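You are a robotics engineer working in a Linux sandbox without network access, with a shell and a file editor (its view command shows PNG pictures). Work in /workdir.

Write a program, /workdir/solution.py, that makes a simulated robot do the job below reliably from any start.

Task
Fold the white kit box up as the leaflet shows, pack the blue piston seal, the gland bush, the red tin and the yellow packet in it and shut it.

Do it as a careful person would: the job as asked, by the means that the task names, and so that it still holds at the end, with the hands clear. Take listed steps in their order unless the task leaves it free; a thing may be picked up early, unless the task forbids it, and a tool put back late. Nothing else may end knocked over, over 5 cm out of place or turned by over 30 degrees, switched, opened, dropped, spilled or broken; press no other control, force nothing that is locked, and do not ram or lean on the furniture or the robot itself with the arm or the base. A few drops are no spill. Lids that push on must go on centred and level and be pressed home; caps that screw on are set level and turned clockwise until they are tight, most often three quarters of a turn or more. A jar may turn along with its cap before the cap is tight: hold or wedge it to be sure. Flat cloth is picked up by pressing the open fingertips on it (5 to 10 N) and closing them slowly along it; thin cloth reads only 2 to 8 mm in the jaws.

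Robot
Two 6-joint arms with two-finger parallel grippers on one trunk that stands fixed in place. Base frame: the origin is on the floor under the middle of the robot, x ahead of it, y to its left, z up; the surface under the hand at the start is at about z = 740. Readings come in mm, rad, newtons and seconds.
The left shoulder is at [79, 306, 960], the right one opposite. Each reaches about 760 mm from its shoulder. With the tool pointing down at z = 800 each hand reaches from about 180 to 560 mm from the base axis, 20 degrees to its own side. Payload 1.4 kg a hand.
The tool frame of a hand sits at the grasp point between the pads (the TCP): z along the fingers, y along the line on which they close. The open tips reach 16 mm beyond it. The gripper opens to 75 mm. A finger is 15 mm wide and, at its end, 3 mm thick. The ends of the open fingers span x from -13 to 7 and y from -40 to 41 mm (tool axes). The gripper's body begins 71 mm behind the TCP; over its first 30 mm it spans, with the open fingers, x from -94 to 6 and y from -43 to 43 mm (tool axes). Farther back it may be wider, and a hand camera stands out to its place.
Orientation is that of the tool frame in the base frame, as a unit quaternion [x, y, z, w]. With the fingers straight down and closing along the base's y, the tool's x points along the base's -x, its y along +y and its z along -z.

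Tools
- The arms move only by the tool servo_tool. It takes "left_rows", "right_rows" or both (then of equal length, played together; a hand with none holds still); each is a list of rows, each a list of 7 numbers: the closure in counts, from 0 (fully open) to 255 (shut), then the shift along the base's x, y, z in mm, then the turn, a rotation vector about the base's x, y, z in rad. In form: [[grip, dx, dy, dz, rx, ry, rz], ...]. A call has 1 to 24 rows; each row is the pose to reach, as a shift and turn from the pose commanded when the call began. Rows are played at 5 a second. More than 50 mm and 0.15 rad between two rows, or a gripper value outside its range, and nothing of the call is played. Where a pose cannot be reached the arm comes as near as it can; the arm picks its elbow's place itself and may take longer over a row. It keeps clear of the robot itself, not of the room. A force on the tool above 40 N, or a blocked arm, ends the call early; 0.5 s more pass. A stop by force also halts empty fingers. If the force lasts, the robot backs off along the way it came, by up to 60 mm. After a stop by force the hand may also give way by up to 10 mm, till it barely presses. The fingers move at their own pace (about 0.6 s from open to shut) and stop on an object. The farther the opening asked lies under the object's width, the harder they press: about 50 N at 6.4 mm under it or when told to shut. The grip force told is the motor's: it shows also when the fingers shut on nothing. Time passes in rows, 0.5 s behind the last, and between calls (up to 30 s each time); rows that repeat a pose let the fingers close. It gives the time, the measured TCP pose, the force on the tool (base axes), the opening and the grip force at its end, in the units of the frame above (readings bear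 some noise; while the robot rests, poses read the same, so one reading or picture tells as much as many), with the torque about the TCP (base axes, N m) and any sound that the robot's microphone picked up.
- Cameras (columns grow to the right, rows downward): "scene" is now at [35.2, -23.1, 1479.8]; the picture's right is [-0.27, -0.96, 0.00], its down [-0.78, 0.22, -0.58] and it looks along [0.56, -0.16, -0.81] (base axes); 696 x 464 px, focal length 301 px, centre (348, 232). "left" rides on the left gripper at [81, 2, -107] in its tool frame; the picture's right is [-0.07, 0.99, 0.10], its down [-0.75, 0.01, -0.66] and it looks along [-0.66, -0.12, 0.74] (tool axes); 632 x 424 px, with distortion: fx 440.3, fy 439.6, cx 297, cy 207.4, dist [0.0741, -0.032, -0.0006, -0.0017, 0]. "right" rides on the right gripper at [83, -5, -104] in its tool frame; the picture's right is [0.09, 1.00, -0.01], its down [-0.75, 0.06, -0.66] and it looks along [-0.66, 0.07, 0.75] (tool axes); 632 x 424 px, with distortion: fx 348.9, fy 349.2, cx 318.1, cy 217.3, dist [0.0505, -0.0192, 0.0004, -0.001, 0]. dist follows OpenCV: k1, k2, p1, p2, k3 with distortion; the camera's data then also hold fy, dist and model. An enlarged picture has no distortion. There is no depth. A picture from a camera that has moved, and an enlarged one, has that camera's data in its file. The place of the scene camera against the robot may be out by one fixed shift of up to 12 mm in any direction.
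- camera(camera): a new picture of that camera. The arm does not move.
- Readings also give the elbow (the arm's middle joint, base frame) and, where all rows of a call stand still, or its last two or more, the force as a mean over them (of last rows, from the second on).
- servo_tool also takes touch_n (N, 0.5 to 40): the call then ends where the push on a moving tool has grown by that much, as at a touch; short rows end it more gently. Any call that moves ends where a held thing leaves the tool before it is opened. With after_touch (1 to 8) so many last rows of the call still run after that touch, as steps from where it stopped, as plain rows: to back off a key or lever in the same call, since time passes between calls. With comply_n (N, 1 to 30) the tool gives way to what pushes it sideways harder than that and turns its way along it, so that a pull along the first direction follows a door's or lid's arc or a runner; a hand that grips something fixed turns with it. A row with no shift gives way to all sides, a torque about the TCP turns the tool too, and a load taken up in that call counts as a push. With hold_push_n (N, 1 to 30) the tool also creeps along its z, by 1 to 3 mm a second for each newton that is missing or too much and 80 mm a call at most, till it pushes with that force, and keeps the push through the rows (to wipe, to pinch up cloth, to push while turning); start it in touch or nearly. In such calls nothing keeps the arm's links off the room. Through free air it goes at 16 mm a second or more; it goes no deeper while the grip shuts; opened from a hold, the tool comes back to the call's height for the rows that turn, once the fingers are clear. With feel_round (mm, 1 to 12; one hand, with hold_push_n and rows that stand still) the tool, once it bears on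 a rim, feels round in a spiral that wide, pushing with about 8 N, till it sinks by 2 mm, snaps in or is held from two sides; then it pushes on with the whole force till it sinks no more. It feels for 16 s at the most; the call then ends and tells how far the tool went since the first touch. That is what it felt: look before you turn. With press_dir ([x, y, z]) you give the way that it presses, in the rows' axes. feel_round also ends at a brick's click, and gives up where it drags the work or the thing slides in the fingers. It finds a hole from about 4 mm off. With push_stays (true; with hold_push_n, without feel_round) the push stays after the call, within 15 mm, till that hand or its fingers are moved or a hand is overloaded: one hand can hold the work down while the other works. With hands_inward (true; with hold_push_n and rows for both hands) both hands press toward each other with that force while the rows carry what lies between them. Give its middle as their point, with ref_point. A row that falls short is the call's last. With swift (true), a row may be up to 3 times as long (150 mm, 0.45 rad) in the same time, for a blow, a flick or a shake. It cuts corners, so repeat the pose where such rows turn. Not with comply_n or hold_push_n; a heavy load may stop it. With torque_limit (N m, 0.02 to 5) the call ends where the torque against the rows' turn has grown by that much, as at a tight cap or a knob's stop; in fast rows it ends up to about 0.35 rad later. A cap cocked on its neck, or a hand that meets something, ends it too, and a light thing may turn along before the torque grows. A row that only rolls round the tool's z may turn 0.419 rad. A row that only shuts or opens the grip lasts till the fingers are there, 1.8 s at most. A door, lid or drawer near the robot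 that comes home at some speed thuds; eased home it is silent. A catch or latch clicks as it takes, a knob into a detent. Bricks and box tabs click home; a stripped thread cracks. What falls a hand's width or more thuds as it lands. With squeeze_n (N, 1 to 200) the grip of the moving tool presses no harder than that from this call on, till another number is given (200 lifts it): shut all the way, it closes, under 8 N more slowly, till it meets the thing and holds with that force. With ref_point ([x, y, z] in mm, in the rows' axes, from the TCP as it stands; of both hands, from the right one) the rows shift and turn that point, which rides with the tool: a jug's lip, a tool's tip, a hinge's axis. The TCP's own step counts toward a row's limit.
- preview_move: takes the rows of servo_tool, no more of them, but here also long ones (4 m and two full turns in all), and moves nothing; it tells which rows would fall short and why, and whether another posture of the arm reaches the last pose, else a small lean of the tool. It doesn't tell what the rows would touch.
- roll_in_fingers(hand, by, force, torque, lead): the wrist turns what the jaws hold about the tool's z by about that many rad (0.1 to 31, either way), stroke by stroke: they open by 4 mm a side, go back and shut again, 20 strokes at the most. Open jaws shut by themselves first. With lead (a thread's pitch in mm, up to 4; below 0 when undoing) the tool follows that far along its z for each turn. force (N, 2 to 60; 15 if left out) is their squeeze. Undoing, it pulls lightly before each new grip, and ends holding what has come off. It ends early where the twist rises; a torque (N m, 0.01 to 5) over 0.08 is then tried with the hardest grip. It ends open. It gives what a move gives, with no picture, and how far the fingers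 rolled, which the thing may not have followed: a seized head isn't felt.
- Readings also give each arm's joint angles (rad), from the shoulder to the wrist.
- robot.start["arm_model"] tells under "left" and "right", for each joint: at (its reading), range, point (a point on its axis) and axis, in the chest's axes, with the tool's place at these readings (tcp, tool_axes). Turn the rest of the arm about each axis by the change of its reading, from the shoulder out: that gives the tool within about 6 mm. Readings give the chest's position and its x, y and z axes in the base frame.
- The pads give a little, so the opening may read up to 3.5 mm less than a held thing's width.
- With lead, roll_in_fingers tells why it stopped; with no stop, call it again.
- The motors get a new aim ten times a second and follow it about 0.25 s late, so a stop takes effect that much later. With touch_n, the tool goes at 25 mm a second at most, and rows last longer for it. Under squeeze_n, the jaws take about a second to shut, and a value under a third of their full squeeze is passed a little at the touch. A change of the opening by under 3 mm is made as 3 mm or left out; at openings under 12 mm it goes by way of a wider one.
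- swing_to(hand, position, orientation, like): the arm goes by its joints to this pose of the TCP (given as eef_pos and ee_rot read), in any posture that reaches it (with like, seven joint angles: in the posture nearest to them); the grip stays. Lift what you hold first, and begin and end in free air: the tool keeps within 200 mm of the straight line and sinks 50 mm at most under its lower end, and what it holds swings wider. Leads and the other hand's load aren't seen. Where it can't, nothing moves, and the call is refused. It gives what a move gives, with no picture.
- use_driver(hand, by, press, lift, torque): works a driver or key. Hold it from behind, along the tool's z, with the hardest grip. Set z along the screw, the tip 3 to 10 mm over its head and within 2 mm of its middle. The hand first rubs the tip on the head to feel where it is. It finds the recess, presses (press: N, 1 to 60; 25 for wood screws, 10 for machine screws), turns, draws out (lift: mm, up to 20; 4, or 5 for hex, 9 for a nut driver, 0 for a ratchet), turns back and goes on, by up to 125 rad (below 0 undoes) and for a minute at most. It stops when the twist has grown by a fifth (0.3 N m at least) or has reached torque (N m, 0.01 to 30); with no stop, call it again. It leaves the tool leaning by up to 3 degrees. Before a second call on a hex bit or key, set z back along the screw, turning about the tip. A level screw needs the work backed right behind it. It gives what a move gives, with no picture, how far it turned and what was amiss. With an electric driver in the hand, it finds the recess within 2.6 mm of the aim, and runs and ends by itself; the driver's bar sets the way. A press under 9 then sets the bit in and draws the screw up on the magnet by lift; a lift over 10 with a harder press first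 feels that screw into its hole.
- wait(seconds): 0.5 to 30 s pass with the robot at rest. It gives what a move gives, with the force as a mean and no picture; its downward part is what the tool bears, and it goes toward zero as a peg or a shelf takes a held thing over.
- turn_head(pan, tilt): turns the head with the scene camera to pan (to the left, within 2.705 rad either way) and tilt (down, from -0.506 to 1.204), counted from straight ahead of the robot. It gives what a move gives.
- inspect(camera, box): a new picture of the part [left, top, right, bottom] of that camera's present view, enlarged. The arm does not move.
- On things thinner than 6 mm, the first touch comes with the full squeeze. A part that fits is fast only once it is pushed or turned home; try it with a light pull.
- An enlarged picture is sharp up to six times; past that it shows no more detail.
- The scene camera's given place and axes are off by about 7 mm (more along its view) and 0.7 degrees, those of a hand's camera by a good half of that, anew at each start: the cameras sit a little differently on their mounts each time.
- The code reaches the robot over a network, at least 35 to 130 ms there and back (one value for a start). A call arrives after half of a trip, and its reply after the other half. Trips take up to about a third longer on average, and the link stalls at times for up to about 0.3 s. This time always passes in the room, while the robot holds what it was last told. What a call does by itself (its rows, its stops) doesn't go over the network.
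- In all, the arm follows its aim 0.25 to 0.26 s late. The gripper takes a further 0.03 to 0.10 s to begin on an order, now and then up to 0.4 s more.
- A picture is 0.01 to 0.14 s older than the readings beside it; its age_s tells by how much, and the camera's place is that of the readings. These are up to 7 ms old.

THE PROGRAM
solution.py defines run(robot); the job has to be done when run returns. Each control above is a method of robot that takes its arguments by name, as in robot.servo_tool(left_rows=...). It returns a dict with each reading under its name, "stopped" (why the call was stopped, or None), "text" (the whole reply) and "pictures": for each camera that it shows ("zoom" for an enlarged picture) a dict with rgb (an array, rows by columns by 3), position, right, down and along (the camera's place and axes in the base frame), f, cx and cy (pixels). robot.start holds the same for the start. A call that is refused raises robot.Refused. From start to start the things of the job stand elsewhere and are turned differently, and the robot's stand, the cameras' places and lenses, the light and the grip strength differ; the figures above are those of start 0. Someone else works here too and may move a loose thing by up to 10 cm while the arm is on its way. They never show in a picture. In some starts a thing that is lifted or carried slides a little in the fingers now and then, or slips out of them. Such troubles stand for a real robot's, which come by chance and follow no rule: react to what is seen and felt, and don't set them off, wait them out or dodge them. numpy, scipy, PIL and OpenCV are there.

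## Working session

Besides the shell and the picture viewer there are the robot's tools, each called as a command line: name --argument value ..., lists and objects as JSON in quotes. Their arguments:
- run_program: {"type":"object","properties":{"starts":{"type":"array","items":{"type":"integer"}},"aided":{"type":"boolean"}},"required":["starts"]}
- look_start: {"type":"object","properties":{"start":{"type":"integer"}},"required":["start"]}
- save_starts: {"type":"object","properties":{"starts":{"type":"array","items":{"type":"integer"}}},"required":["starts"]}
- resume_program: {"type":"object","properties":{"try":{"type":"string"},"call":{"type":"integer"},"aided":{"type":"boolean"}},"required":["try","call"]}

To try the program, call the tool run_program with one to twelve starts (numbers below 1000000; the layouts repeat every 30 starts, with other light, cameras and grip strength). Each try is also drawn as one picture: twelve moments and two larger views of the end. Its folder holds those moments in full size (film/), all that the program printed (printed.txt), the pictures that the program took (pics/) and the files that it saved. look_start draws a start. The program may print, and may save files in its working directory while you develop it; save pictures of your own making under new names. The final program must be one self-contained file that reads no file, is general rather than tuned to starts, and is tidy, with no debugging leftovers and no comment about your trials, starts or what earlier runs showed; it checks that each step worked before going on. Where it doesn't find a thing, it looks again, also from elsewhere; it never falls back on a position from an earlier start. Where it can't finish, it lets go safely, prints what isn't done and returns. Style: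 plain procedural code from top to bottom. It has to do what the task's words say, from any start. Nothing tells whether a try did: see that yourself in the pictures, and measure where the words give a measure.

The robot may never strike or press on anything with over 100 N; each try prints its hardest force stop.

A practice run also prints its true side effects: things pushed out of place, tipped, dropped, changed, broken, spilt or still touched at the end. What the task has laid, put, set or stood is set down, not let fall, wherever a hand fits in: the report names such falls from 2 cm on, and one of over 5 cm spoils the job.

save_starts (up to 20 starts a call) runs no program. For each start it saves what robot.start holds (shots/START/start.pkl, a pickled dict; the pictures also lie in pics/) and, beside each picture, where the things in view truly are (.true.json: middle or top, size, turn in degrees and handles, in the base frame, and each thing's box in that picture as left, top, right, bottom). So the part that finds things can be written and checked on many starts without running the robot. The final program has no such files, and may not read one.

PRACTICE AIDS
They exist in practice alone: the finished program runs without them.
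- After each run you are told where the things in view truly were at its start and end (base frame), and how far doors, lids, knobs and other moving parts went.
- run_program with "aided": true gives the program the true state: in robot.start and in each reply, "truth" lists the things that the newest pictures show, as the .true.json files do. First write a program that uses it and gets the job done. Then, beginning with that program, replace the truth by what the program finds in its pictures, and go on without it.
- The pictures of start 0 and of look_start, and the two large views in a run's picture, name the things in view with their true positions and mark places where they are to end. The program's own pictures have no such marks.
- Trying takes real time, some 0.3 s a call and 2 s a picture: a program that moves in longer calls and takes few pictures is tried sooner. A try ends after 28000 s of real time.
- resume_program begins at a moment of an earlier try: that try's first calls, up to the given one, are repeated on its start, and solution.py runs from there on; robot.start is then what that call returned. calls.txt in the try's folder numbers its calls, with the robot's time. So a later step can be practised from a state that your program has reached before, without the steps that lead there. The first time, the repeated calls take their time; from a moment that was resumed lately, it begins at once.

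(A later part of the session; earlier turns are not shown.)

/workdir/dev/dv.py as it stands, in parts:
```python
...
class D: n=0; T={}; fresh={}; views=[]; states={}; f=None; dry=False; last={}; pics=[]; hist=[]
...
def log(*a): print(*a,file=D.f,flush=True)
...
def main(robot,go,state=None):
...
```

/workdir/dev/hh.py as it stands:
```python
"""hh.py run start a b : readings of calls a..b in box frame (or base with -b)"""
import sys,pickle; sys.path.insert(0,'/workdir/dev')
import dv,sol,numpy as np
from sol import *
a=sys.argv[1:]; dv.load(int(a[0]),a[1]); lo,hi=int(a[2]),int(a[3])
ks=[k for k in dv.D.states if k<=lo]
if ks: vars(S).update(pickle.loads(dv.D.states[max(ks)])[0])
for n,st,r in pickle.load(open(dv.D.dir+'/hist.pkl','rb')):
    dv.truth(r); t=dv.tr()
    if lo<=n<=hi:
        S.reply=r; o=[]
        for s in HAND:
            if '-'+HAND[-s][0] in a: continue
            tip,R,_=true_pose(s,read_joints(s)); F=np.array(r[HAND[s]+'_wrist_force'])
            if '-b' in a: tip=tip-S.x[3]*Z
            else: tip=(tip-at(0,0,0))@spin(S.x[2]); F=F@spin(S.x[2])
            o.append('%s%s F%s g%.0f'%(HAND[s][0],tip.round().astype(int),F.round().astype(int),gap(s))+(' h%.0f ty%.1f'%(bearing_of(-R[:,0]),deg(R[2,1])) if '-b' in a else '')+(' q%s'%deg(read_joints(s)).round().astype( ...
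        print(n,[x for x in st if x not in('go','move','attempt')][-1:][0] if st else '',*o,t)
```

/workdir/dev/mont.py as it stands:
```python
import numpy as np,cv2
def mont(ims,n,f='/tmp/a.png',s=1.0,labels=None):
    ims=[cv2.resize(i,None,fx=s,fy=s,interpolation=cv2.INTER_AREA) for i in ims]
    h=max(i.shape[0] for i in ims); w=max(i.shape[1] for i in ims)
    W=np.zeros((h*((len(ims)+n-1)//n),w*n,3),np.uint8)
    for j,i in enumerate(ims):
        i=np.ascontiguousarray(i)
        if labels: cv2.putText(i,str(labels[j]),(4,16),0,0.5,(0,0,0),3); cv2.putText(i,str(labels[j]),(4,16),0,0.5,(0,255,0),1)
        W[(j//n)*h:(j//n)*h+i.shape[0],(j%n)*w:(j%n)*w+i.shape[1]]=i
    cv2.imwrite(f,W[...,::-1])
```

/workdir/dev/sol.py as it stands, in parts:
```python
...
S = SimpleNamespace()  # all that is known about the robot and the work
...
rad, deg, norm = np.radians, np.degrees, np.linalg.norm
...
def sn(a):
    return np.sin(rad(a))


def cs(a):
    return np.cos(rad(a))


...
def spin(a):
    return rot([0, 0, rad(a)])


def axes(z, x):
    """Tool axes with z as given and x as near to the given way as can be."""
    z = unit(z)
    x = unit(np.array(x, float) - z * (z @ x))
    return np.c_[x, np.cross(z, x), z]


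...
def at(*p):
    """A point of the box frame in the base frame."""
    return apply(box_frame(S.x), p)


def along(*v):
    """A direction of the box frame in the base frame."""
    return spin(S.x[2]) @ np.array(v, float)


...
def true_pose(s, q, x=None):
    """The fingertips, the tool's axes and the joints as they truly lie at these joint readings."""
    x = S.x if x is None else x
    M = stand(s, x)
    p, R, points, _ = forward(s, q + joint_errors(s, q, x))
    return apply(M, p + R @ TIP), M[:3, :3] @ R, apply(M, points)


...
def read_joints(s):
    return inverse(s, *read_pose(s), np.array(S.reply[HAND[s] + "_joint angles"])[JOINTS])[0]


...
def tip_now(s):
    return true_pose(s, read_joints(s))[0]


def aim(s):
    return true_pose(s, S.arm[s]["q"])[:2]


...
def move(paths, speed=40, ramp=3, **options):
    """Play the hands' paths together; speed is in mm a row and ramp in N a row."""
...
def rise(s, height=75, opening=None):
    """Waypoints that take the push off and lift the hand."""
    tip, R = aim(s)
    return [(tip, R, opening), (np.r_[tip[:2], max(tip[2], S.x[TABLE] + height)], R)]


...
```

run_program --starts '[0,18,6,14,24,4]' --aided true

```text
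start 0: the program ran to its end; ended at 453 s after 268 calls; force stops 0; side effects: none; picture: runs/067_start0/film.png
truly, at the start (base frame, mm): white kit box middle [483.0, -205.0, 741.0], turned 46.0 degrees; blue piston seal middle [273.0, -408.0, 748.0], turned 144.0 degrees; white kit box inside top [481.0, -204.0, 743.0], turned 46.0 degrees; gland bush middle [595.0, 189.0, 749.0], turned 157.0 degrees; red tin middle [376.0, 134.0, 749.0], turned -165.0 degrees; yellow packet middle [263.0, -309.0, 750.0], turned -35.0 degrees; white kit box left back ear middle [338.0, -216.0, 741.0], turned to 0.0 degrees (shut 90.0, open 0.0); white kit box left side middle [406.0, -283.0, 741.0], turned to 0.0 degrees (shut 90.0, open 0.0); white kit box left lid wing middle [277.0, -142.0, 741.0], turned to 0.0 degrees (shut 90.0, open 0.0); white kit box back wall middle [413.0, -137.0, 741.0], turned to -0.0 degrees (shut 90.0, open 0.0); white kit box lid middle [348.0, -73.0, 741.0], turned to 0.0 degrees (shut 90.0, open 0.0); white kit box left front ear middle [478.0, -352.0, 741.0], turned to -0.0 degrees (shut 90.0, open 0.0); white kit box lid flap middle [286.0, -13.0, 741.0], turned to 0.0 degrees (shut 90.0, open 0.0); white kit box front wall middle [552.0, -272.0, 741.0], turned to -0.0 degrees (shut 90.0, open 0.0); white kit box right back ear middle [490.0, -60.0, 741.0], turned to 0.0 degrees (shut 90.0, open 0.0); white kit box wall top middle [570.0, -290.0, 741.0], turned to -0.0 degrees (shut 90.0, open 0.0)
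truly, at the end (base frame, mm): white kit box middle [419.0, -94.0, 741.0], turned -93.0 degrees; blue piston seal middle [273.0, -408.0, 748.0], turned 144.0 degrees; white kit box inside top [421.0, -94.0, 743.0], turned -93.0 degrees; gland bush middle [454.0, 276.0, 749.0], turned 160.0 degrees; red tin middle [350.0, 286.0, 749.0], turned -139.0 degrees; yellow packet middle [364.0, -434.0, 750.0], turned -25.0 degrees; white kit box right front ear middle [314.0, -197.0, 741.0], turned to 0.0 degrees (shut 90.0, open 0.0); white kit box right side middle [414.0, -203.0, 741.0], turned to 0.1 degrees (shut 90.0, open 0.0)
truly, parts that move: white kit box left back ear turns from 90 (shut) to 0 (open) degrees: 0 at the start, 0 to 0.1 on the way, 0.1 at the end; white kit box left side turns from 90 (shut) to 0 (open) degrees: 0 at the start, 0 to 111.8 on the way, 54.3 at the end; white kit box left lid wing turns from 90 (shut) to 0 (open) degrees: 0 at the start, 0 to 0 on the way, 0 at the end; white kit box back wall turns from 90 (shut) to 0 (open) degrees: -0 at the start, -0 to -0 on the way, -0 at the end; white kit box lid turns from 90 (shut) to 0 (open) degrees: 0 at the start, 0 to 0 on the way, -0 at the end; white kit box left front ear turns from 90 (shut) to 0 (open) degrees: -0 at the start, -0 to 0.1 on the way, 0.1 at the end; white kit box lid flap turns from 90 (shut) to 0 (open) degrees: 0 at the start, 0 to 0 on the way, 0 at the end; white kit box front wall turns from 90 (shut) to 0 (open) degrees: -0 at the start, -0 to -0 on the way, 0 at the end

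start 18: the program ran to its end; ended at 354 s after 209 calls; force stops 0; side effects: none; picture: runs/067_start18/film.png
truly, at the start (base frame, mm): white kit box middle [430.0, -151.0, 745.0], turned -111.0 degrees; blue piston seal middle [495.0, 230.0, 751.0], turned 166.0 degrees; white kit box inside top [432.0, -151.0, 746.0], turned -111.0 degrees; gland bush middle [384.0, -326.0, 752.0], turned -167.0 degrees; red tin middle [427.0, -393.0, 752.0], turned -58.0 degrees; yellow packet middle [304.0, 177.0, 752.0], turned 83.0 degrees; white kit box right front ear middle [298.0, -216.0, 745.0], turned to -0.0 degrees (shut 90.0, open 0.0); white kit box right side middle [391.0, -252.0, 745.0], turned to 0.0 degrees (shut 90.0, open 0.0); white kit box left front ear middle [377.0, -13.0, 745.0], turned to -0.0 degrees (shut 90.0, open 0.0); white kit box front wall middle [340.0, -115.0, 745.0], turned to -0.0 degrees (shut 90.0, open 0.0); white kit box wall top middle [316.0, -106.0, 745.0], turned to -0.0 degrees (shut 90.0, open 0.0); white kit box right back ear middle [480.0, -287.0, 745.0], turned to 0.0 degrees (shut 90.0, open 0.0); white kit box inner wall middle [292.0, -97.0, 745.0], turned to 0.0 degrees (shut 90.0, open 0.0); white kit box back wall middle [521.0, -186.0, 745.0], turned to -0.0 degrees (shut 90.0, open 0.0); white kit box left side middle [470.0, -49.0, 745.0], turned to 0.0 degrees (shut 90.0, open 0.0); white kit box right lid wing middle [573.0, -312.0, 745.0], turned to 0.0 degrees (shut 90.0, open 0.0)
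truly, at the end (base frame, mm): white kit box middle [421.0, -117.0, 745.0], turned -107.0 degrees; blue piston seal middle [495.0, 230.0, 751.0], turned 166.0 degrees; white kit box inside top [423.0, -117.0, 746.0], turned -107.0 degrees; gland bush middle [341.0, -343.0, 752.0], turned -170.0 degrees; red tin middle [427.0, -393.0, 752.0], turned -58.0 degrees; yellow packet middle [304.0, 177.0, 752.0], turned 83.0 degrees; white kit box right side middle [396.0, -201.0, 767.0], turned to 86.6 degrees (shut 90.0, open 0.0); white kit box right front ear middle [336.0, -153.0, 769.0], turned to 89.9 degrees (shut 90.0, open 0.0)
truly, parts that move: white kit box right front ear turns from 90 (shut) to 0 (open) degrees: -0 at the start, -78.9 to 172 on the way, 89.9 at the end; white kit box right side turns from 90 (shut) to 0 (open) degrees: 0 at the start, 0 to 161.3 on the way, 86.6 at the end; white kit box left front ear turns from 90 (shut) to 0 (open) degrees: -0 at the start, -76.3 to 172 on the way, 94 at the end; white kit box front wall turns from 90 (shut) to 0 (open) degrees: -0 at the start, -0 to 0.6 on the way, 0.4 at the end; white kit box wall top turns from 90 (shut) to 0 (open) degrees: -0 at the start, -0.4 to -0 on the way, -0.4 at the end; white kit box right back ear turns from 90 (shut) to 0 (open) degrees: 0 at the start, -78.9 to 172 on the way, 89.6 at the end; white kit box inner wall turns from 90 (shut) to 0 (open) degrees: 0 at the start, -0.3 to 0 on the way, -0.3 at the end; white kit box back wall turns from 90 (shut) to 0 (open) degrees: -0 at the start, -0 to -0 on the way, -0 at the end

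start 6: the program ran to its end; ended at 776 s after 452 calls; force stops 0; side effects: none; picture: runs/067_start6/film.png
truly, at the start (base frame, mm): white kit box middle [310.0, 225.0, 746.0], turned -68.0 degrees; blue piston seal middle [187.0, 499.0, 752.0], turned 3.0 degrees; white kit box inside top [312.0, 225.0, 747.0], turned -68.0 degrees; gland bush middle [292.0, 428.0, 753.0], turned -78.0 degrees; red tin middle [342.0, -155.0, 753.0], turned 55.0 degrees; yellow packet middle [426.0, -30.0, 753.0], turned 45.0 degrees; white kit box right front ear middle [258.0, 87.0, 746.0], turned to -0.0 degrees (shut 90.0, open 0.0); white kit box right side middle [350.0, 123.0, 746.0], turned to 0.0 degrees (shut 90.0, open 0.0); white kit box left side middle [270.0, 326.0, 746.0], turned to 0.0 degrees (shut 90.0, open 0.0); white kit box left front ear middle [178.0, 290.0, 746.0], turned to -0.0 degrees (shut 90.0, open 0.0); white kit box wall top middle [196.0, 180.0, 746.0], turned to -0.0 degrees (shut 90.0, open 0.0); white kit box front wall middle [220.0, 189.0, 746.0], turned to -0.0 degrees (shut 90.0, open 0.0); white kit box inner wall middle [172.0, 170.0, 746.0], turned to 0.0 degrees (shut 90.0, open 0.0); white kit box left back ear middle [359.0, 361.0, 746.0], turned to 0.0 degrees (shut 90.0, open 0.0); white kit box right back ear middle [439.0, 159.0, 746.0], turned to 0.0 degrees (shut 90.0, open 0.0); white kit box back wall middle [400.0, 260.0, 746.0], turned to -0.0 degrees (shut 90.0, open 0.0)
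truly, at the end (base frame, mm): white kit box middle [357.0, -16.0, 746.0], turned -89.0 degrees; blue piston seal middle [187.0, 499.0, 752.0], turned 3.0 degrees; white kit box inside top [358.0, -16.0, 747.0], turned -89.0 degrees; gland bush middle [292.0, 428.0, 753.0], turned -78.0 degrees; red tin middle [366.0, -227.0, 753.0], turned 42.0 degrees; yellow packet middle [386.0, 18.0, 756.0], turned 1.0 degrees; leaflet middle [375.0, 656.0, 877.0], turned -55.0 degrees
truly, parts that move: white kit box right front ear turns from 90 (shut) to 0 (open) degrees: -0 at the start, -62.1 to 172 on the way, 89.6 at the end; white kit box right side turns from 90 (shut) to 0 (open) degrees: 0 at the start, 0 to 157.1 on the way, 89 at the end; white kit box left side turns from 90 (shut) to 0 (open) degrees: 0 at the start, 0 to 159.8 on the way, 89 at the end; white kit box left front ear turns from 90 (shut) to 0 (open) degrees: -0 at the start, -70.6 to 172 on the way, 89.6 at the end; white kit box wall top turns from 90 (shut) to 0 (open) degrees: -0 at the start, -0 to 86 on the way, 84.4 at the end; white kit box front wall turns from 90 (shut) to 0 (open) degrees: -0 at the start, -0.1 to 90.6 on the way, 89.4 at the end; white kit box inner wall turns from 90 (shut) to 0 (open) degrees: 0 at the start, -0.8 to 108 on the way, 94.7 at the end; white kit box left back ear turns from 90 (shut) to 0 (open) degrees: 0 at the start, -70.6 to 172 on the way, 88.6 at the end

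start 14: the program ran to its end; ended at 881 s after 520 calls; force stops 0; side effects: none; picture: runs/067_start14/film.png
truly, at the start (base frame, mm): white kit box middle [331.0, 111.0, 741.0], turned -123.0 degrees; blue piston seal middle [339.0, -203.0, 749.0], turned 74.0 degrees; white kit box inside top [332.0, 110.0, 743.0], turned -123.0 degrees; gland bush middle [321.0, 300.0, 749.0], turned 29.0 degrees; red tin middle [272.0, -127.0, 749.0], turned 7.0 degrees; yellow packet middle [195.0, 356.0, 750.0], turned -120.0 degrees; white kit box right side middle [271.0, 19.0, 741.0], turned to 0.0 degrees (shut 90.0, open 0.0); white kit box right back ear middle [352.0, -33.0, 741.0], turned to 0.0 degrees (shut 90.0, open 0.0); white kit box right front ear middle [188.0, 73.0, 741.0], turned to -0.0 degrees (shut 90.0, open 0.0); white kit box back wall middle [412.0, 58.0, 742.0], turned to 0.0 degrees (shut 90.0, open 0.0); white kit box right lid wing middle [437.0, -76.0, 741.0], turned to 0.0 degrees (shut 90.0, open 0.0); white kit box front wall middle [249.0, 164.0, 741.0], turned to 0.0 degrees (shut 90.0, open 0.0); white kit box left front ear middle [306.0, 256.0, 741.0], turned to -0.0 degrees (shut 90.0, open 0.0); white kit box wall top middle [228.0, 178.0, 741.0], turned to 0.0 degrees (shut 90.0, open 0.0); white kit box lid middle [489.0, 9.0, 741.0], turned to -0.0 degrees (shut 90.0, open 0.0); white kit box inner wall middle [206.0, 191.0, 741.0], turned to 0.0 degrees (shut 90.0, open 0.0)
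truly, at the end (base frame, mm): white kit box middle [351.0, -16.0, 741.0], turned -84.0 degrees; blue piston seal middle [353.0, -313.0, 749.0], turned 53.0 degrees; white kit box inside top [353.0, -16.0, 743.0], turned -84.0 degrees; gland bush middle [363.0, 316.0, 749.0], turned -13.0 degrees; red tin middle [304.0, -235.0, 749.0], turned -16.0 degrees; yellow packet middle [195.0, 356.0, 750.0], turned -120.0 degrees; leaflet middle [608.0, 491.0, 873.0], turned -84.0 degrees
truly, parts that move: white kit box right side turns from 90 (shut) to 0 (open) degrees: 0 at the start, 0 to 160.8 on the way, 89 at the end; white kit box right back ear turns from 90 (shut) to 0 (open) degrees: 0 at the start, -77.8 to 172 on the way, 88.8 at the end; white kit box right front ear turns from 90 (shut) to 0 (open) degrees: -0 at the start, -77.8 to 172 on the way, 89.6 at the end; white kit box back wall turns from 90 (shut) to 0 (open) degrees: 0 at the start, -0.8 to 90.3 on the way, 35.1 at the end; white kit box right lid wing turns from 90 (shut) to 0 (open) degrees: 0 at the start, 0 to 172 on the way, 92.4 at the end; white kit box front wall turns from 90 (shut) to 0 (open) degrees: 0 at the start, -0.1 to 90.6 on the way, 89.4 at the end; white kit box left front ear turns from 90 (shut) to 0 (open) degrees: -0 at the start, -40 to 172 on the way, 89.6 at the end; white kit box wall top turns from 90 (shut) to 0 (open) degrees: 0 at the start, 0 to 95.9 on the way, 84.7 at the end

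start 24: the program ran to its end; ended at 840 s after 459 calls; force stops 0; side effects: none; picture: runs/067_start24/film.png
truly, at the start (base frame, mm): white kit box middle [436.0, 140.0, 737.0], turned -72.0 degrees; blue piston seal middle [426.0, 407.0, 745.0], turned -107.0 degrees; white kit box inside top [438.0, 141.0, 739.0], turned -72.0 degrees; gland bush middle [540.0, -82.0, 745.0], turned 10.0 degrees; red tin middle [683.0, -3.0, 745.0], turned 155.0 degrees; yellow packet middle [521.0, 332.0, 745.0], turned 76.0 degrees; white kit box left front ear middle [309.0, 214.0, 737.0], turned to -0.0 degrees (shut 90.0, open 0.0); white kit box left side middle [403.0, 244.0, 737.0], turned to 0.0 degrees (shut 90.0, open 0.0); white kit box front wall middle [344.0, 111.0, 737.0], turned to -0.0 degrees (shut 90.0, open 0.0); white kit box wall top middle [319.0, 103.0, 737.0], turned to -0.0 degrees (shut 90.0, open 0.0); white kit box inner wall middle [295.0, 95.0, 737.0], turned to 0.0 degrees (shut 90.0, open 0.0); white kit box left back ear middle [495.0, 273.0, 737.0], turned to 0.0 degrees (shut 90.0, open 0.0); white kit box back wall middle [529.0, 170.0, 737.0], turned to -0.0 degrees (shut 90.0, open 0.0); white kit box right front ear middle [375.0, 6.0, 737.0], turned to -0.0 degrees (shut 90.0, open 0.0); white kit box right side middle [469.0, 36.0, 737.0], turned to 0.0 degrees (shut 90.0, open 0.0); white kit box left lid wing middle [589.0, 292.0, 737.0], turned to 0.0 degrees (shut 90.0, open 0.0)
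truly, at the end (base frame, mm): white kit box middle [338.0, 13.0, 737.0], turned -97.0 degrees; blue piston seal middle [426.0, 407.0, 745.0], turned -107.0 degrees; white kit box inside top [340.0, 13.0, 739.0], turned -97.0 degrees; gland bush middle [443.0, -213.0, 745.0], turned -1.0 degrees; red tin middle [360.0, 334.0, 745.0], turned -173.0 degrees; yellow packet middle [521.0, 332.0, 745.0], turned 76.0 degrees
truly, parts that move: white kit box left front ear turns from 90 (shut) to 0 (open) degrees: -0 at the start, -49.3 to 172 on the way, 89.6 at the end; white kit box left side turns from 90 (shut) to 0 (open) degrees: 0 at the start, 0 to 153.3 on the way, 89 at the end; white kit box front wall turns from 90 (shut) to 0 (open) degrees: -0 at the start, -0.1 to 90.7 on the way, 89.4 at the end; white kit box wall top turns from 90 (shut) to 0 (open) degrees: -0 at the start, -0.5 to 97.5 on the way, 84.6 at the end; white kit box inner wall turns from 90 (shut) to 0 (open) degrees: 0 at the start, -4.2 to 108.9 on the way, 94.5 at the end; white kit box left back ear turns from 90 (shut) to 0 (open) degrees: 0 at the start, -49.3 to 172 on the way, 89.7 at the end; white kit box back wall turns from 90 (shut) to 0 (open) degrees: -0 at the start, -1.1 to 89.4 on the way, 32.4 at the end; white kit box right front ear turns from 90 (shut) to 0 (open) degrees: -0 at the start, -78.2 to 172 on the way, 89.6 at the end

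start 4: the program ran to its end; ended at 687 s after 391 calls; force stops 0; side effects: none; picture: runs/067_start4/film.png
truly, at the start (base frame, mm): white kit box middle [497.0, 154.0, 745.0], turned 73.0 degrees; blue piston seal middle [431.0, -16.0, 753.0], turned -36.0 degrees; white kit box inside top [495.0, 155.0, 747.0], turned 73.0 degrees; gland bush middle [471.0, 398.0, 753.0], turned -109.0 degrees; red tin middle [373.0, 420.0, 753.0], turned 175.0 degrees; yellow packet middle [388.0, -164.0, 753.0], turned -157.0 degrees; white kit box right lid wing middle [344.0, 306.0, 745.0], turned to 0.0 degrees (shut 90.0, open 0.0); white kit box lid middle [317.0, 211.0, 745.0], turned to 0.0 degrees (shut 90.0, open 0.0); white kit box right back ear middle [437.0, 287.0, 745.0], turned to 0.0 degrees (shut 90.0, open 0.0); white kit box back wall middle [404.0, 183.0, 745.0], turned to -0.0 degrees (shut 90.0, open 0.0); white kit box lid flap middle [234.0, 237.0, 745.0], turned to 0.0 degrees (shut 90.0, open 0.0); white kit box left back ear middle [372.0, 79.0, 745.0], turned to 0.0 degrees (shut 90.0, open 0.0); white kit box left lid wing middle [285.0, 117.0, 745.0], turned to 0.0 degrees (shut 90.0, open 0.0); white kit box right side middle [529.0, 259.0, 745.0], turned to 0.0 degrees (shut 90.0, open 0.0); white kit box left side middle [464.0, 50.0, 745.0], turned to 0.0 degrees (shut 90.0, open 0.0); white kit box right front ear middle [624.0, 229.0, 745.0], turned to -0.0 degrees (shut 90.0, open 0.0)
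truly, at the end (base frame, mm): white kit box middle [361.0, 7.0, 786.0], turned -90.0 degrees; blue piston seal middle [352.0, -327.0, 753.0], turned -80.0 degrees; gland bush middle [428.0, 511.0, 753.0], turned -91.0 degrees; red tin middle [365.0, 436.0, 753.0], turned 177.0 degrees; yellow packet middle [375.0, -233.0, 753.0], turned -169.0 degrees
truly, parts that move: white kit box right lid wing turns from 90 (shut) to 0 (open) degrees: 0 at the start, -0.8 to 123.2 on the way, 56.5 at the end; white kit box lid turns from 90 (shut) to 0 (open) degrees: 0 at the start, -0.4 to 9.3 on the way, -0 at the end; white kit box right back ear turns from 90 (shut) to 0 (open) degrees: 0 at the start, -78 to 172 on the way, 88.5 at the end; white kit box back wall turns from 90 (shut) to 0 (open) degrees: -0 at the start, -0.9 to 87.9 on the way, 33 at the end; white kit box lid flap turns from 90 (shut) to 0 (open) degrees: 0 at the start, -1 to 123.9 on the way, 61.9 at the end; white kit box left back ear turns from 90 (shut) to 0 (open) degrees: 0 at the start, -78.9 to 172 on the way, 89 at the end; white kit box left lid wing turns from 90 (shut) to 0 (open) degrees: 0 at the start, 0 to 119.4 on the way, 54.7 at the end; white kit box right side turns from 90 (shut) to 0 (open) degrees: 0 at the start, 0 to 160.8 on the way, 90.1 at the end
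```

```bash
cd /workdir; python3 dev/lg.py 67
```

```text
== start0 =[480 -205 45 ]; place [420 -100 -96]; pickg39; pickg48; D [499 -186 45]; =[516 -178 47 ]; T 210 [561 -159 -0]; =[585 -140 7]; pickg48; 89lt; pickg41; D [445 -100 7]; =[438 -102 4]; T 210 [472 -110 -29]; =[515 -110 -17]; D [495 -170 -17]; =[490 -179 -19]; T -90 [399 -107 -57]; =[378 -107 -51]; pickg39; D [458 -227 -51]; =[466 -236 -48]; T -90 [424 -102 -96 ]; =[404 -89 -86]; T -90 [404 -61 -96 ]; =[398 -56 -92]; T -90 [399 -44 -96 ]; =[396 -41 -93]; D [420 -100 -93]; =[425 -111 -93]; D [420 -100 -93]; =[417 -92 -93]; 
  204 unsteady -1 0.55
 ; =[418 -92 -93]; 217:L0; 222:L0; 227:L0; 232:L1; 237:L2; 242:L5; 247:L10; 263:L54 LF0 LB0; 
  PRINT Gave up because the left side does not stay up. Not done: fold the box, pack the yellow packet, pack the blue piston seal, pack the gland bush, 
 ; 268 end real519 t453 [419 -94 -93 0] L54
== start14 =[342 126 -121]; place [430 0 -90]; pickg38; pickg48; pickg46; D [425 99 -121]; =[445 95 -119]; T -90 [423 9 -90 ]; =[413 -6 -95]; T -90 [412 -22 -90 ]; =[411 -21 -92]; D [430 0 -92]; =[436 14 -93]; D [430 0 -93]; =[430 2 -93]; 
  141 unsteady -1 0.53
 ; =[428 2 -93]; 157:L6; 162:L44; 178:L84 LF-30 LB-30; 186:R0; 191:R5; 196:R43; 214:R89 RF-38 RB-38; 227:R90 RF90 RB89; 241:L85 LF90 LB89; 257:T19/?; 267:F19 T24 0.53; 281:F44/? T29/?; 296lt; 299lt; 301 roll_front t487 [436 -4 -94 0] F90 T75 I106; clickclick; 310:F89 T100/86 I93 0.55; 313 tip_box t511 [349 -3 -91 13] T86 I95; 319 raise_lid t526 [352 -3 -90 0] B90 Lid9 RW5; 328 twist_wings t552 [350 -17 -84 0] B36 Lid0 LW52 RW62; 331:B36 LW52 RW62; 
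  NOTE 337 right hand out of reach, approached as far as the arm can: row 17 (row 17: joint 4 at its end (1 is at the shoulder); short by 6.0 mm and 0.0
 ; 340 twist_flap t581 [350 -17 -85 0] Lid5 Fl61; 342:B37 Fl62/?; 346:rock33; 360:LW93 rock33; 366:rock33; 382:RW103/92 rock33; 391:B33/?; 
  PRINT carry_in: the yellow packet is not where it was seen
 ; place [430 0 -90]; 
  PRINT carry_in: the yellow packet is not where it was seen
 ; place [430 0 -90]; 
  PRINT carry_in: the yellow packet is not where it was seen
 ; place [430 0 -90]; 
  PRINT carry_in: the yellow packet is not where it was seen
 ; place [430 0 -90]; 
  PRINT carry_in: the yellow packet is not where it was seen
 ; place [430 0 -90]; 
  PRINT Gave up because the yellow packet cannot be brought into the box. Not done: pack the yellow packet, pack the blue piston seal, pack the gland bu
 ; 520 end real995 t881 [351 -16 -84 0] Lid0 LW93 RW92
== start18 =[416 -159 -111]; place [420 -130 -102]; pickg39; T 210 [432 -142 -102 ]; =[434 -143 -105 ]; D [420 -130 -105]; =[414 -120 -104]; 73:L0; 78:L1; 83:L34; 102:L88 LF-37 LB-37; 110:R3; 115:R43; 132:R90 RF-40 RB-40; 145:R87 RF90 RB90; 159:L89 LF1/90 LB89; 167:L89 LF94 LB89; 175:T-8/0 0.54; 179:T0 0.54; 183:T0; 187:T0; 191:T0; 195:T0; 199:T0; 203:T0 0.57; 
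  PRINT Gave up because the front wall does not stay up. Not done: fold the box, pack the yellow packet, pack the blue piston seal, pack the gland bush,
 ; 209 end real457 t354 [421 -117 -107 0] LF94
== start24 =[449 139 -71]; place [452 30 -90]; pickg39; pickg42; D [477 82 -71]; =[489 73 -68]; T -90 [477 137 -90 ]; =[471 147 -85]; pickg42; T -90 [470 161 -90 ]; =[469 163 -88]; D [452 30 -88]; =[447 33 -85]; D [487 33 -85]; =[499 32 -84]; T -90 [498 48 -90 ]; =[498 52 -88]; D [452 30 -88]; =[442 33 -88]; 151:L0; 156:L0; 161:L2; 166:L6; 171:L44; 187:L86 LF-35 LB-35; 195:R0; 200:R2; 205:R44; 223:R90 RF-38 RB-38; 236:R90 RF90 RB90; 250:L86 LF90 LB90; 266:T0/?; 283:T1/?; 300:T13/?; 318:F16/? T25/?; 321:T25/18; 336:F41/? T33/?; 339:T33/18 I6; 353lt; 355 roll_front t643 [441 34 -90 0] F90 T71 I109; clickclick; 374:F90/? T100/? I88/?; 378 tip_box t688 [345 20 -90 14] T86 I95; 385 raise_lid t705 [349 22 -90 0] B89 Lid10 RW4; 394 twist_wings t732 [346 16 -89 0] B37 Lid0 LW55 RW56; 397:B37 LW55 RW56; 406 twist_flap t761 [346 16 -89 0] B38 Lid4 Fl62; 408:B38 Fl64/? 0.56; 424:rock33 0.51; 
  PRINT Gave up because the box is not to be seen. Not done: fold the box, pack the yellow packet, pack the blue piston seal, pack the gland bush, pack 
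 ; 459 end real1000 t840 [338 13 -97 0] B32 Lid-1
== start4 =[485 142 71]; place [430 0 -90]; pickg48; pickg36; pickg44; pickg52; D [511 104 71]; =[524 86 69]; T 210 [551 117 29]; =[568 145 33]; D [488 5 33]; =[475 -6 26]; T 210 [515 -1 -12]; =[552 18 -7]; D [492 18 -7]; =[465 26 -12]; T 210 [499 4 -51]; =[532 5 -46]; T -90 [484 126 -90 ]; =[491 137 -78]; T -90 [488 172 -90 ]; =[487 171 -85]; D [467 111 -85]; =[463 96 -85]; T -90 [462 110 -90 ]; =[462 107 -87]; D [430 0 -87]; =[427 -5 -84]; T -90 [426 11 -90 ]; =[426 14 -88]; D [430 0 -88]; =[434 -11 -87]; 207:L14; 225:L88 LF-38 LB-38; 233:R4; 238:R44; 257:R89 RF-38 RB-38; 270:R90 RF90 RB89; 284:L89 LF90 LB90; 292:T28; 293lt; 307:F43/? T28/?; 325 roll_front t552 [441 -5 -87 0] F90 T70 I110; clickclick; 333:F89 T97/84 I95; 336 tip_box t573 [352 8 -89 14] T84 I96; 342 raise_lid t588 [354 10 -89 0] B88 Lid9 RW3; 351 twist_wings t615 [348 6 -90 0] B36 Lid0 LW55 RW56; 354:B36 LW62/55 RW56; 356:LW62/55; 363 twist_flap t643 [349 6 -90 0] B38 Lid4 Fl62; 365:B38 Fl63/?; 
  PRINT Gave up because the box is not to be seen. Not done: fold the box, pack the yellow packet, pack the blue piston seal, pack the gland bush, pack 
 ; 391 end real828 t687 [361 7 -90 33] B33 Lid0
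== start6 =[301 234 -67]; place [430 0 -90]; 
  12 unsteady 1 0.91
 ; =[301 230 -67]; pickg44; pickg38; D [380 89 -67]; =[396 69 -64]; T -90 [379 144 -90 ]; =[368 157 -85]; T 210 [368 152 -90 ]; =[368 151 -87]; D [430 0 -87]; =[436 -14 -82]; T -90 [435 8 -90 ]; =[431 16 -88]; D [430 0 -88]; =[429 -3 -88]; 120:L3; 125:L42; 141:L86 LF-36 LB-36; 149:R0; 154:R4; 159:R42; 175:R85 RF-36 RB-36; 188:R86 RF90 RB89; 202:L87 LF90 LB89; 210:T19; 224:F13/? T28/?; 227:T28/20; 242:F40/? T31/?; 245:T31/19 I0/13; 258lt; 259lt; 261lt; 263 roll_front t451 [433 -11 -89 0] F90 T72 I108; clickclick; 282:F91/? T98/? I91/?; 286 tip_box t494 [352 -3 -90 13] T86 I95; 293 raise_lid t512 [353 -1 -89 0] B84 Lid9 RW4; 302 twist_wings t539 [339 -12 -84 0] B34 Lid0 LW53 RW59; 305:B34 LW53 RW59 0.50; 314 twist_flap t567 [339 -12 -84 0] B37 Lid4 Fl62; 316:B37 Fl64/?; 320:rock32; 334:LW93 rock32; 340:LW93 rock32; 362:RW111/? rock32; 373:B32/? RW111/93 0.54; pickg38; 387:LW93 RW111/93; 
  PRINT carry_in: the blue piston seal is not where it was seen
 ; 406:RW111/93; place [430 0 -90]; 
  PRINT carry_in: the blue piston seal is not where it was seen
 ; place [430 0 -90]; 
  PRINT carry_in: the blue piston seal is not where it was seen
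 ; place [430 0 -90]; 
  PRINT carry_in: the blue piston seal is not where it was seen
 ; place [430 0 -90]; 
  PRINT carry_in: the blue piston seal is not where it was seen
 ; place [430 0 -90]; 
  PRINT Gave up because the blue piston seal cannot be brought into the box. Not done: pack the blue piston seal, pack the gland bush, pack the red tin,
 ; 452 end real918 t776 [357 -16 -89 0]
```

```bash
cd /workdir && python3 dev/hh.py 67 0 212 220 -q -l; python3 dev/hh.py 67 0 243 252 -l; python3 dev/hh.py 67 4 202 206 -l -q; python3 dev/hh.py 67 4 228 238 -r; python3 dev/hh.py 67 24 146 171 -l; python3 dev/hh.py 67 18 168 179 -l -q; grep -h calibrate runs/067*/log.txt
```

```text
213 lift_edge l[-112   -1   18] F[-18   1  -2] g21 q[28 56 74 45 72 30] [419, -92, -93, 0] L6
214 lift_edge l[-112   -1   18] F[-17   1   0] g21 q[29 56 74 46 74 30] [419, -93, -93, 0] 
215 lift_edge l[-143    0   37] F[1 2 0] g20 q[25 51 78 47 74 27] [419, -93, -93, 0] L0
218 lift_edge l[-112    0   20] F[-18  -1  -3] g21 q[28 56 74 46 72 30] [419, -93, -93, 0] L9
219 lift_edge l[-111    0   21] F[-17  -2  -1] g21 q[29 56 73 46 74 30] [419, -93, -93, 0] 
220 lift_edge l[-142    0   36] F[ 1  4 -1] g20 q[25 52 77 47 74 27] [419, -93, -93, 0] L0
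243 lift_edge l[-108   -1   28] F[-20   0   2] g22 [419, -94, -93, 0] L22
244 lift_edge l[-106   -1   33] F[-19   2   5] g22 [419, -94, -93, 0] L29
245 lift_edge l[-143    1   37] F[1 0 0] g20 [419, -94, -93, 0] L10
248 fold_side l[-130    4   11] F[-3  0  0] g0 [419, -94, -93, 0] 
249 crank l[-127    3   18] F[-5  0 -2] g0 [419, -94, -93, 0] L19
250 crank l[-126    3   20] F[-5  2 -3] g0 [419, -94, -93, 0] L20
251 crank l[-125    3   22] F[-6  1 -3] g0 [419, -94, -93, 0] L24
252 crank l[-124    3   25] F[-8 -1 -2] g0 [419, -94, -93, 0] L27
203 lift_edge l[-111    2   20] F[-16  -1   0] g22 q[20 47 87 39 76 16] [440, -4, -87, 0] L19
204 lift_edge l[-105    2   31] F[-15   0   5] g21 q[20 47 85 41 76 16] [440, -4, -87, 0] L36
205 lift_edge l[-139   -2   35] F[1 4 0] g20 q[17 44 88 43 77 12] [440, -4, -87, 0] L14
229 lift_edge r[114  -2   5] F[16 -5  5] g21 [440, -4, -87, 0] 
230 lift_edge r[111  -2  21] F[17 -2  0] g22 [440, -4, -87, 0] R20
231 lift_edge r[141   0  38] F[-1  5  0] g20 [440, -4, -87, 0] R4
234 lift_edge r[39 -4 51] F[ 1 -1  0] g20 [440, -4, -87, 0] R94
235 lift_edge r[20  0 62] F[0 0 0] g20 [440, -4, -87, 0] R59
236 lift_edge r[138  -3  39] F[-2  0  0] g20 [440, -4, -87, 0] R44
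147 lift_edge l[-23   0  58] F[-1 -1  0] g20 [440, 31, -89, 0] 
148 lift_edge l[-26  -1  55] F[ 0  1 -1] g20 [440, 31, -89, 0] 
149 lift_edge l[-138   -3   40] F[ 1  2 -1] g20 [440, 31, -89, 0] 
152 lift_edge l[-19  -2  61] F[-1 -2  0] g20 [440, 31, -89, 0] 
153 lift_edge l[-21  -1  60] F[ 0 -1  0] g20 [439, 31, -89, 0] 
154 lift_edge l[-140   -3   38] F[ 1  4 -2] g20 [439, 31, -89, 0] 
157 lift_edge l[-14  -1  62] F[ 0  0 -1] g20 [439, 31, -89, 0] L2
158 lift_edge l[-16  -3  61] F[-1 -2  0] g20 [439, 31, -89, 0] 
159 lift_edge l[-140   -5   38] F[1 0 0] g20 [439, 31, -89, 0] 
162 lift_edge l[-11  -3  64] F[ 0 -1 -1] g20 [439, 31, -89, 0] L6
163 lift_edge l[-12  -3  62] F[ 0 -3  1] g20 [439, 31, -89, 0] 
164 lift_edge l[-142   -1   38] F[ 1  3 -1] g20 [439, 31, -89, 0] 
167 lift_edge l[-12  -2  68] F[-1 -4  0] g20 [439, 31, -89, 0] L52
168 lift_edge l[-13  -2  66] F[-1 -2  0] g20 [439, 31, -89, 0] 
169 lift_edge l[-140   -4   37] F[0 1 0] g20 [439, 31, -89, 0] L44
168 hold l[-135   -1   73] F[ 1  1 -1] g0 q[26 59 54 61 63 14] [416, -118, -105, 0] 
170 lift_edge l[ -63 -147   76] F[3 4 0] g17 q[ 60  32  97  41  94 -30] [416, -118, -105, 0] 
171 lift_edge l[-33 -83  73] F[-2 -1  1] g20 q[ 63  34 101  20 107 -42] [417, -118, -105, 0] 
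172 lift_edge l[-35 -80  78] F[ 1  1 -1] g20 q[ 63  34 100  21 108 -42] [417, -118, -105, 0] 
173 lift_edge l[ -50 -180   56] F[ 2  3 -1] g20 q[ 69  30 107  33 100 -35] [417, -118, -105, 0] 
176 lift_edge l[-33 -80  77] F[-1 -2  0] g20 q[ 62  34 100  21 107 -42] [417, -118, -105, 0] 
177 lift_edge l[ -51 -180   54] F[ 2  2 -1] g20 q[ 68  30 107  32 100 -36] [417, -118, -105, 0] 
210 calibrate t351 [ 0.  -0.4 -0.2 -6.1]
150 calibrate t213 [-4.  11.2  0.7 -0.3]
66 calibrate t85 [ 0.4 -1.7  0.1 -1.3]
144 calibrate t234 [ 2.  -1.   0.1  0.3]
200 calibrate t328 [-3.5 -6.9 -0.4 -0.6]
113 calibrate t173 [-7.5  8.6  0.5  2.2]
```

```bash
cd /workdir && cat > solution.py <<'E'
import sys; sys.path.insert(0,'/workdir/dev')
import sol,dv
from dv import *
from sol import above,placed,upright,bearing_of,shoulder,Z,rise,travel,unit,along,at,axes,sn,cs,aim,move,rot,rad,deg
def run(robot): main(robot,go,('067_start24',146))
def go():
    s=-1; out,crease=along(s,0,0),at(s*86.5,0,0); length=44.5
    R = axes(-out * sn(15) - Z * cs(15), along(0,-1,0))
    origin = crease - 10 * R[:, 1] * np.sign(R[:, 1] @ out); edge = origin + out * length
    tip, Q, push = *aim(-s), S.arm[-s]["push"]
    def step(*path):
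        move({s: list(path), -s: [(tip, Q, None, push - (p[3] * [.4, .4, 0] if len(p) > 3 else 0)) for p in path]})
        t,M,_=sol.true_pose(s,sol.read_joints(s)); B=sol.spin(S.x[2])
        log(S.arm[s]['push']@B,(t-edge)@B,'z',deg(M[:,2]@B)[:2],'x',deg(M[:,0]@B)[:1],'F',np.array(S.reply['left_wrist_force'])@B,'L',D.T['left side']['now'],deg(sol.read_joints(s)-S.arm[s]['q']))
    step(*rise(s),(edge + 12 * out + 75 * Z, R, 20),*[(edge + 10 * out + z * Z, R, 20) for z in (20, 12, 6)],(edge + 7 * out, R))
    for d, f in [(7, 0), (0, 2), (0, 4), (0, 8)]: step((edge + d * out, R, 20, -f * out - 3 * Z))
    for up in (-5,-2,0,2,3,4,5,6,7,8,9,10): 
        step((edge, R, 20, -16*out+up*Z))
        if (sol.tip_now(s)-edge)@out<-50: break
E
```

```text
(no output)
```

resume_program --try "067_start24" --call 146 --aided true

```text
start 24: the program ran to its end; ended at 256 s after 17 calls; force stops 0; side effects: sk box is still touched; sk box left side is still touched; picture: runs/068_start24/film.png
truly, at the start (base frame, mm): white kit box middle [436.0, 140.0, 737.0], turned -72.0 degrees; blue piston seal middle [426.0, 407.0, 745.0], turned -107.0 degrees; white kit box inside top [438.0, 141.0, 739.0], turned -72.0 degrees; gland bush middle [540.0, -82.0, 745.0], turned 10.0 degrees; red tin middle [683.0, -3.0, 745.0], turned 155.0 degrees; yellow packet middle [521.0, 332.0, 745.0], turned 76.0 degrees; white kit box left front ear middle [309.0, 214.0, 737.0], turned to -0.0 degrees (shut 90.0, open 0.0); white kit box left side middle [403.0, 244.0, 737.0], turned to 0.0 degrees (shut 90.0, open 0.0); white kit box front wall middle [344.0, 111.0, 737.0], turned to -0.0 degrees (shut 90.0, open 0.0); white kit box wall top middle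 [319.0, 103.0, 737.0], turned to -0.0 degrees (shut 90.0, open 0.0); white kit box inner wall middle [295.0, 95.0, 737.0], turned to 0.0 degrees (shut 90.0, open 0.0); white kit box left back ear middle [495.0, 273.0, 737.0], turned to 0.0 degrees (shut 90.0, open 0.0); white kit box back wall middle [529.0, 170.0, 737.0], turned to -0.0 degrees (shut 90.0, open 0.0); white kit box right front ear middle [375.0, 6.0, 737.0], turned to -0.0 degrees (shut 90.0, open 0.0); white kit box right side middle [469.0, 36.0, 737.0], turned to 0.0 degrees (shut 90.0, open 0.0); white kit box left lid wing middle [589.0, 292.0, 737.0], turned to 0.0 degrees (shut 90.0, open 0.0)
truly, at the end (base frame, mm): white kit box middle [440.0, 30.0, 737.0], turned -89.0 degrees; blue piston seal middle [426.0, 407.0, 745.0], turned -107.0 degrees; white kit box inside top [441.0, 30.0, 739.0], turned -89.0 degrees; gland bush middle [443.0, -213.0, 745.0], turned -1.0 degrees; red tin middle [360.0, 334.0, 745.0], turned -173.0 degrees; yellow packet middle [521.0, 332.0, 745.0], turned 76.0 degrees; white kit box left side middle [438.0, 139.0, 742.0], turned to 11.7 degrees (shut 90.0, open 0.0); white kit box right side middle [441.0, -79.0, 738.0], turned to 0.1 degrees (shut 90.0, open 0.0); white kit box front wall middle [343.0, 29.0, 738.0], turned to 0.0 degrees (shut 90.0, open 0.0); white kit box left back ear middle [534.0, 140.0, 742.0], turned to 0.0 degrees (shut 90.0, open 0.0); white kit box left front ear middle [339.0, 137.0, 742.0], turned to 0.0 degrees (shut 90.0, open 0.0); white kit box back wall middle [536.0, 32.0, 737.0], turned to 0.0 degrees (shut 90.0, open 0.0); white kit box wall top middle [317.0, 28.0, 738.0], turned to 0.0 degrees (shut 90.0, open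 0.0); white kit box right front ear middle [342.0, -80.0, 738.0], turned to 0.0 degrees (shut 90.0, open 0.0); white kit box right back ear middle [537.0, -77.0, 738.0], turned to 0.0 degrees (shut 90.0, open 0.0); white kit box inner wall middle [291.0, 28.0, 738.0], turned to 0.0 degrees (shut 90.0, open 0.0)
truly, parts that move: white kit box left front ear turns from 90 (shut) to 0 (open) degrees: -0 at the start, -0 to -0 on the way, 0 at the end; white kit box left side turns from 90 (shut) to 0 (open) degrees: 0 at the start, 0 to 11.7 on the way, 11.7 at the end; white kit box front wall turns from 90 (shut) to 0 (open) degrees: -0 at the start, -0 to -0 on the way, 0 at the end; white kit box wall top turns from 90 (shut) to 0 (open) degrees: -0 at the start, -0 to -0 on the way, 0 at the end; white kit box inner wall turns from 90 (shut) to 0 (open) degrees: 0 at the start, 0 to 0 on the way, 0 at the end; white kit box left back ear turns from 90 (shut) to 0 (open) degrees: 0 at the start, 0 to 0 on the way, 0 at the end; white kit box back wall turns from 90 (shut) to 0 (open) degrees: -0 at the start, -0 to -0 on the way, 0 at the end; white kit box right front ear turns from 90 (shut) to 0 (open) degrees: -0 at the start, -0 to -0 on the way, 0 at the end
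```

```bash
cd /workdir && cat runs/068_start24/log.txt; cat dev/rl.py
```

```text
[0. 0. 0.] [-8.2 -6.3 -2.1] z [14.8 -1. ] x [-0.1] F [-3.  -2.1  3.9] L 0.0 [ 0.  -0.   0.8  0.2 -0.2 -0.1]
[ 0.  0. -3.] [-8.5 -6.3 -2.3] z [14.5 -1.1] x [0.1] F [-0.4 -1.   2.9] L 0.0 [0.  0.2 0.5 0.6 0.  0.1]
[ 2.  0. -3.] [-0.5 -2.9 -2. ] z [14.8 -0.7] x [0.] F [-2.6 -1.3  2.7] L 0.0 [-0.1  0.3  0.   0.3 -0.2 -0. ]
[ 4.  0. -3.] [ 3.8 -2.4 -1.9] z [15.3 -0.4] x [-0.] F [-3.4 -2.8  1.4] L -0.0 [ 0.3  0.3  0.2 -0.3 -0.6  0.4]
[ 8.  0. -3.] [ 5.5 -2.2 -1.6] z [15.5 -0.4] x [0.1] F [-8.1 -4.2  2.8] L -0.0 [ 0.5  0.3  0.1 -0.3 -0.8  0.6]
[16.  0. -5.] [ 8.5 -1.5 -1. ] z [15.8 -0.3] x [0.1] F [-13.1  -0.1   2.7] L 0.0 [ 0.7  0.4 -0.1 -0.5 -1.   0.9]
[16.  0. -2.] [ 8.6 -1.3 -0.7] z [16.  -0.3] x [0.1] F [-13.8  -1.4   1.5] L 0.0 [ 0.7  0.4 -0.2 -0.4 -1.2  0.9]
[16.  0.  0.] [ 8.7 -1.3  0.4] z [16.  -0.3] x [0.1] F [-14.4  -3.    0.4] L 0.9 [ 0.7  0.2 -0.2 -0.3 -1.2  0.9]
[16.  0.  2.] [ 9.  -1.1  0.7] z [16.1 -0.3] x [0.1] F [-13.8  -1.1  -0.6] L 0.9 [ 0.6  0.2 -0.3 -0.2 -1.3  0.9]
[16.  0.  3.] [ 9.1 -1.1  1.4] z [16.1 -0.4] x [0.1] F [-14.4  -0.7   0. ] L 1.9 [ 0.6  0.3 -0.5  0.1 -1.3  0.9]
[16.  0.  4.] [ 9.3 -0.5  2.3] z [16.1 -0.3] x [0.1] F [-14.2   2.7  -1.2] L 2.5 [ 0.7  0.1 -0.5  0.1 -1.3  0.9]
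[16.  0.  5.] [ 9.3 -0.6  2.4] z [16.1 -0.4] x [0.1] F [-14.6   1.   -0.9] L 2.5 [ 0.7  0.2 -0.7  0.3 -1.3  0.9]
[16.  0.  6.] [ 9.4 -0.6  2.4] z [16.2 -0.4] x [0.1] F [-15.7   0.4  -1.4] L 2.5 [ 0.6  0.2 -0.7  0.3 -1.4  0.9]
[16.  0.  7.] [ 9.3 -0.2  3.2] z [16.2 -0.3] x [0.1] F [-16.1   0.   -1.2] L 3.1 [ 0.6  0.1 -0.6  0.3 -1.4  0.9]
[16.  0.  8.] [ 9.4 -0.6  5. ] z [16.2 -0.5] x [0.1] F [-13.   -0.8  -1.8] L 5.8 [ 0.6 -0.  -0.9  0.9 -1.4  0.8]
[16.  0.  9.] [10.2  0.1  8.4] z [16.4 -0.4] x [0.3] F [-13.6   2.5  -2.7] L 9.5 [ 0.6 -0.4 -1.   1.2 -1.6  1.1]
[16.  0. 10.] [10.5 -0.   9.7] z [16.6 -0.4] x [0.3] F [-16.7   0.9  -2.3] L 11.7 [ 0.5 -0.6 -1.   1.3 -1.9  1.1]
163 end real25 t256 [440, 30, -89, 0] L12
"""replay looks: rl.py run start [n,..]"""
import sys,pickle,time; sys.path.insert(0,'/workdir/dev')
import dv,sol,numpy as np
from dv import D,S
from mont import mont
def replay(run,start,only=None,edit=None,quiet=False):
    V={v['n']:v for v in dv.load(run,start)}; ims=[]
    for n,a,k,x in pickle.load(open(D.dir+'/looks.pkl','rb')):
        if only and not any(0<o-n<=1+len(k.get('hands',[])) for o in only): continue
        S.x=x.copy(); q=[V[n+1+i] for i in range(1+len(k.get('hands',[]))) if n+1+i in V]; vs=list(q)
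        if edit: a,k=edit(n,a,k)
        def take(*b):
            if not q: raise sol.Stuck()
            return q.pop(0)
        sol.take=take; sol.let_go=take; t=time.time(); D.T=vs[-1]['T']; ok=''
        try: sol.look(*a,**k)
        except sol.Stuck: S.x=D.fit; ok='FAIL'
        out=['%s%d/%d'%(dv.AB[t],round(sol.angle(nm)),round(D.T[t]['now'])) for t,nm in dv.SH.items() if t in D.T and nm in[c[0] for c in a] and (not quiet or abs(sol.angle(nm)-D.T[t]['now'])>7)]
        if out or ok or not quiet: print(start,vs[-1]['n'],ok,'%.2f'%D.share,dv.gauge()[:3],*out,*(['rock%d'%S.x[4]] if S.x[4] else []),end=' ; ')
        ims+=[dv.draw(v,S.x) for v in vs]
    print()
    if only: mont(ims,3,s=.8)
dv.hook('refine',lambda r,*a,**k:(setattr(D,'share',r[2]),setattr(D,'fit',r[0])))
if __name__=='__main__':
    a=sys.argv[1:]; replay(int(a[0]),a[1],[int(x) for x in a[2].split(',')] if len(a)>2 else None)
```

```bash
cd /workdir && sed -i 's/for up in (-5,-2,0,2,3,4,5,6,7,8,9,10)/for up in (-5,0,4,7,9,10,11,12,13,14,15,16,17,18)/; s/for d, f in \[(7, 0), (0, 2), (0, 4), (0, 8)\]: step((edge + d \* out, R, 20, -f \* out - 3 \* Z))/step(*[(edge + d * out, R, 20, -f * out - 3 * Z) for d, f in [(7, 0), (5,0),(0, 2), (0, 4),(0,6), (0, 8)]])/' solution.py
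```

```text
(no output)
```

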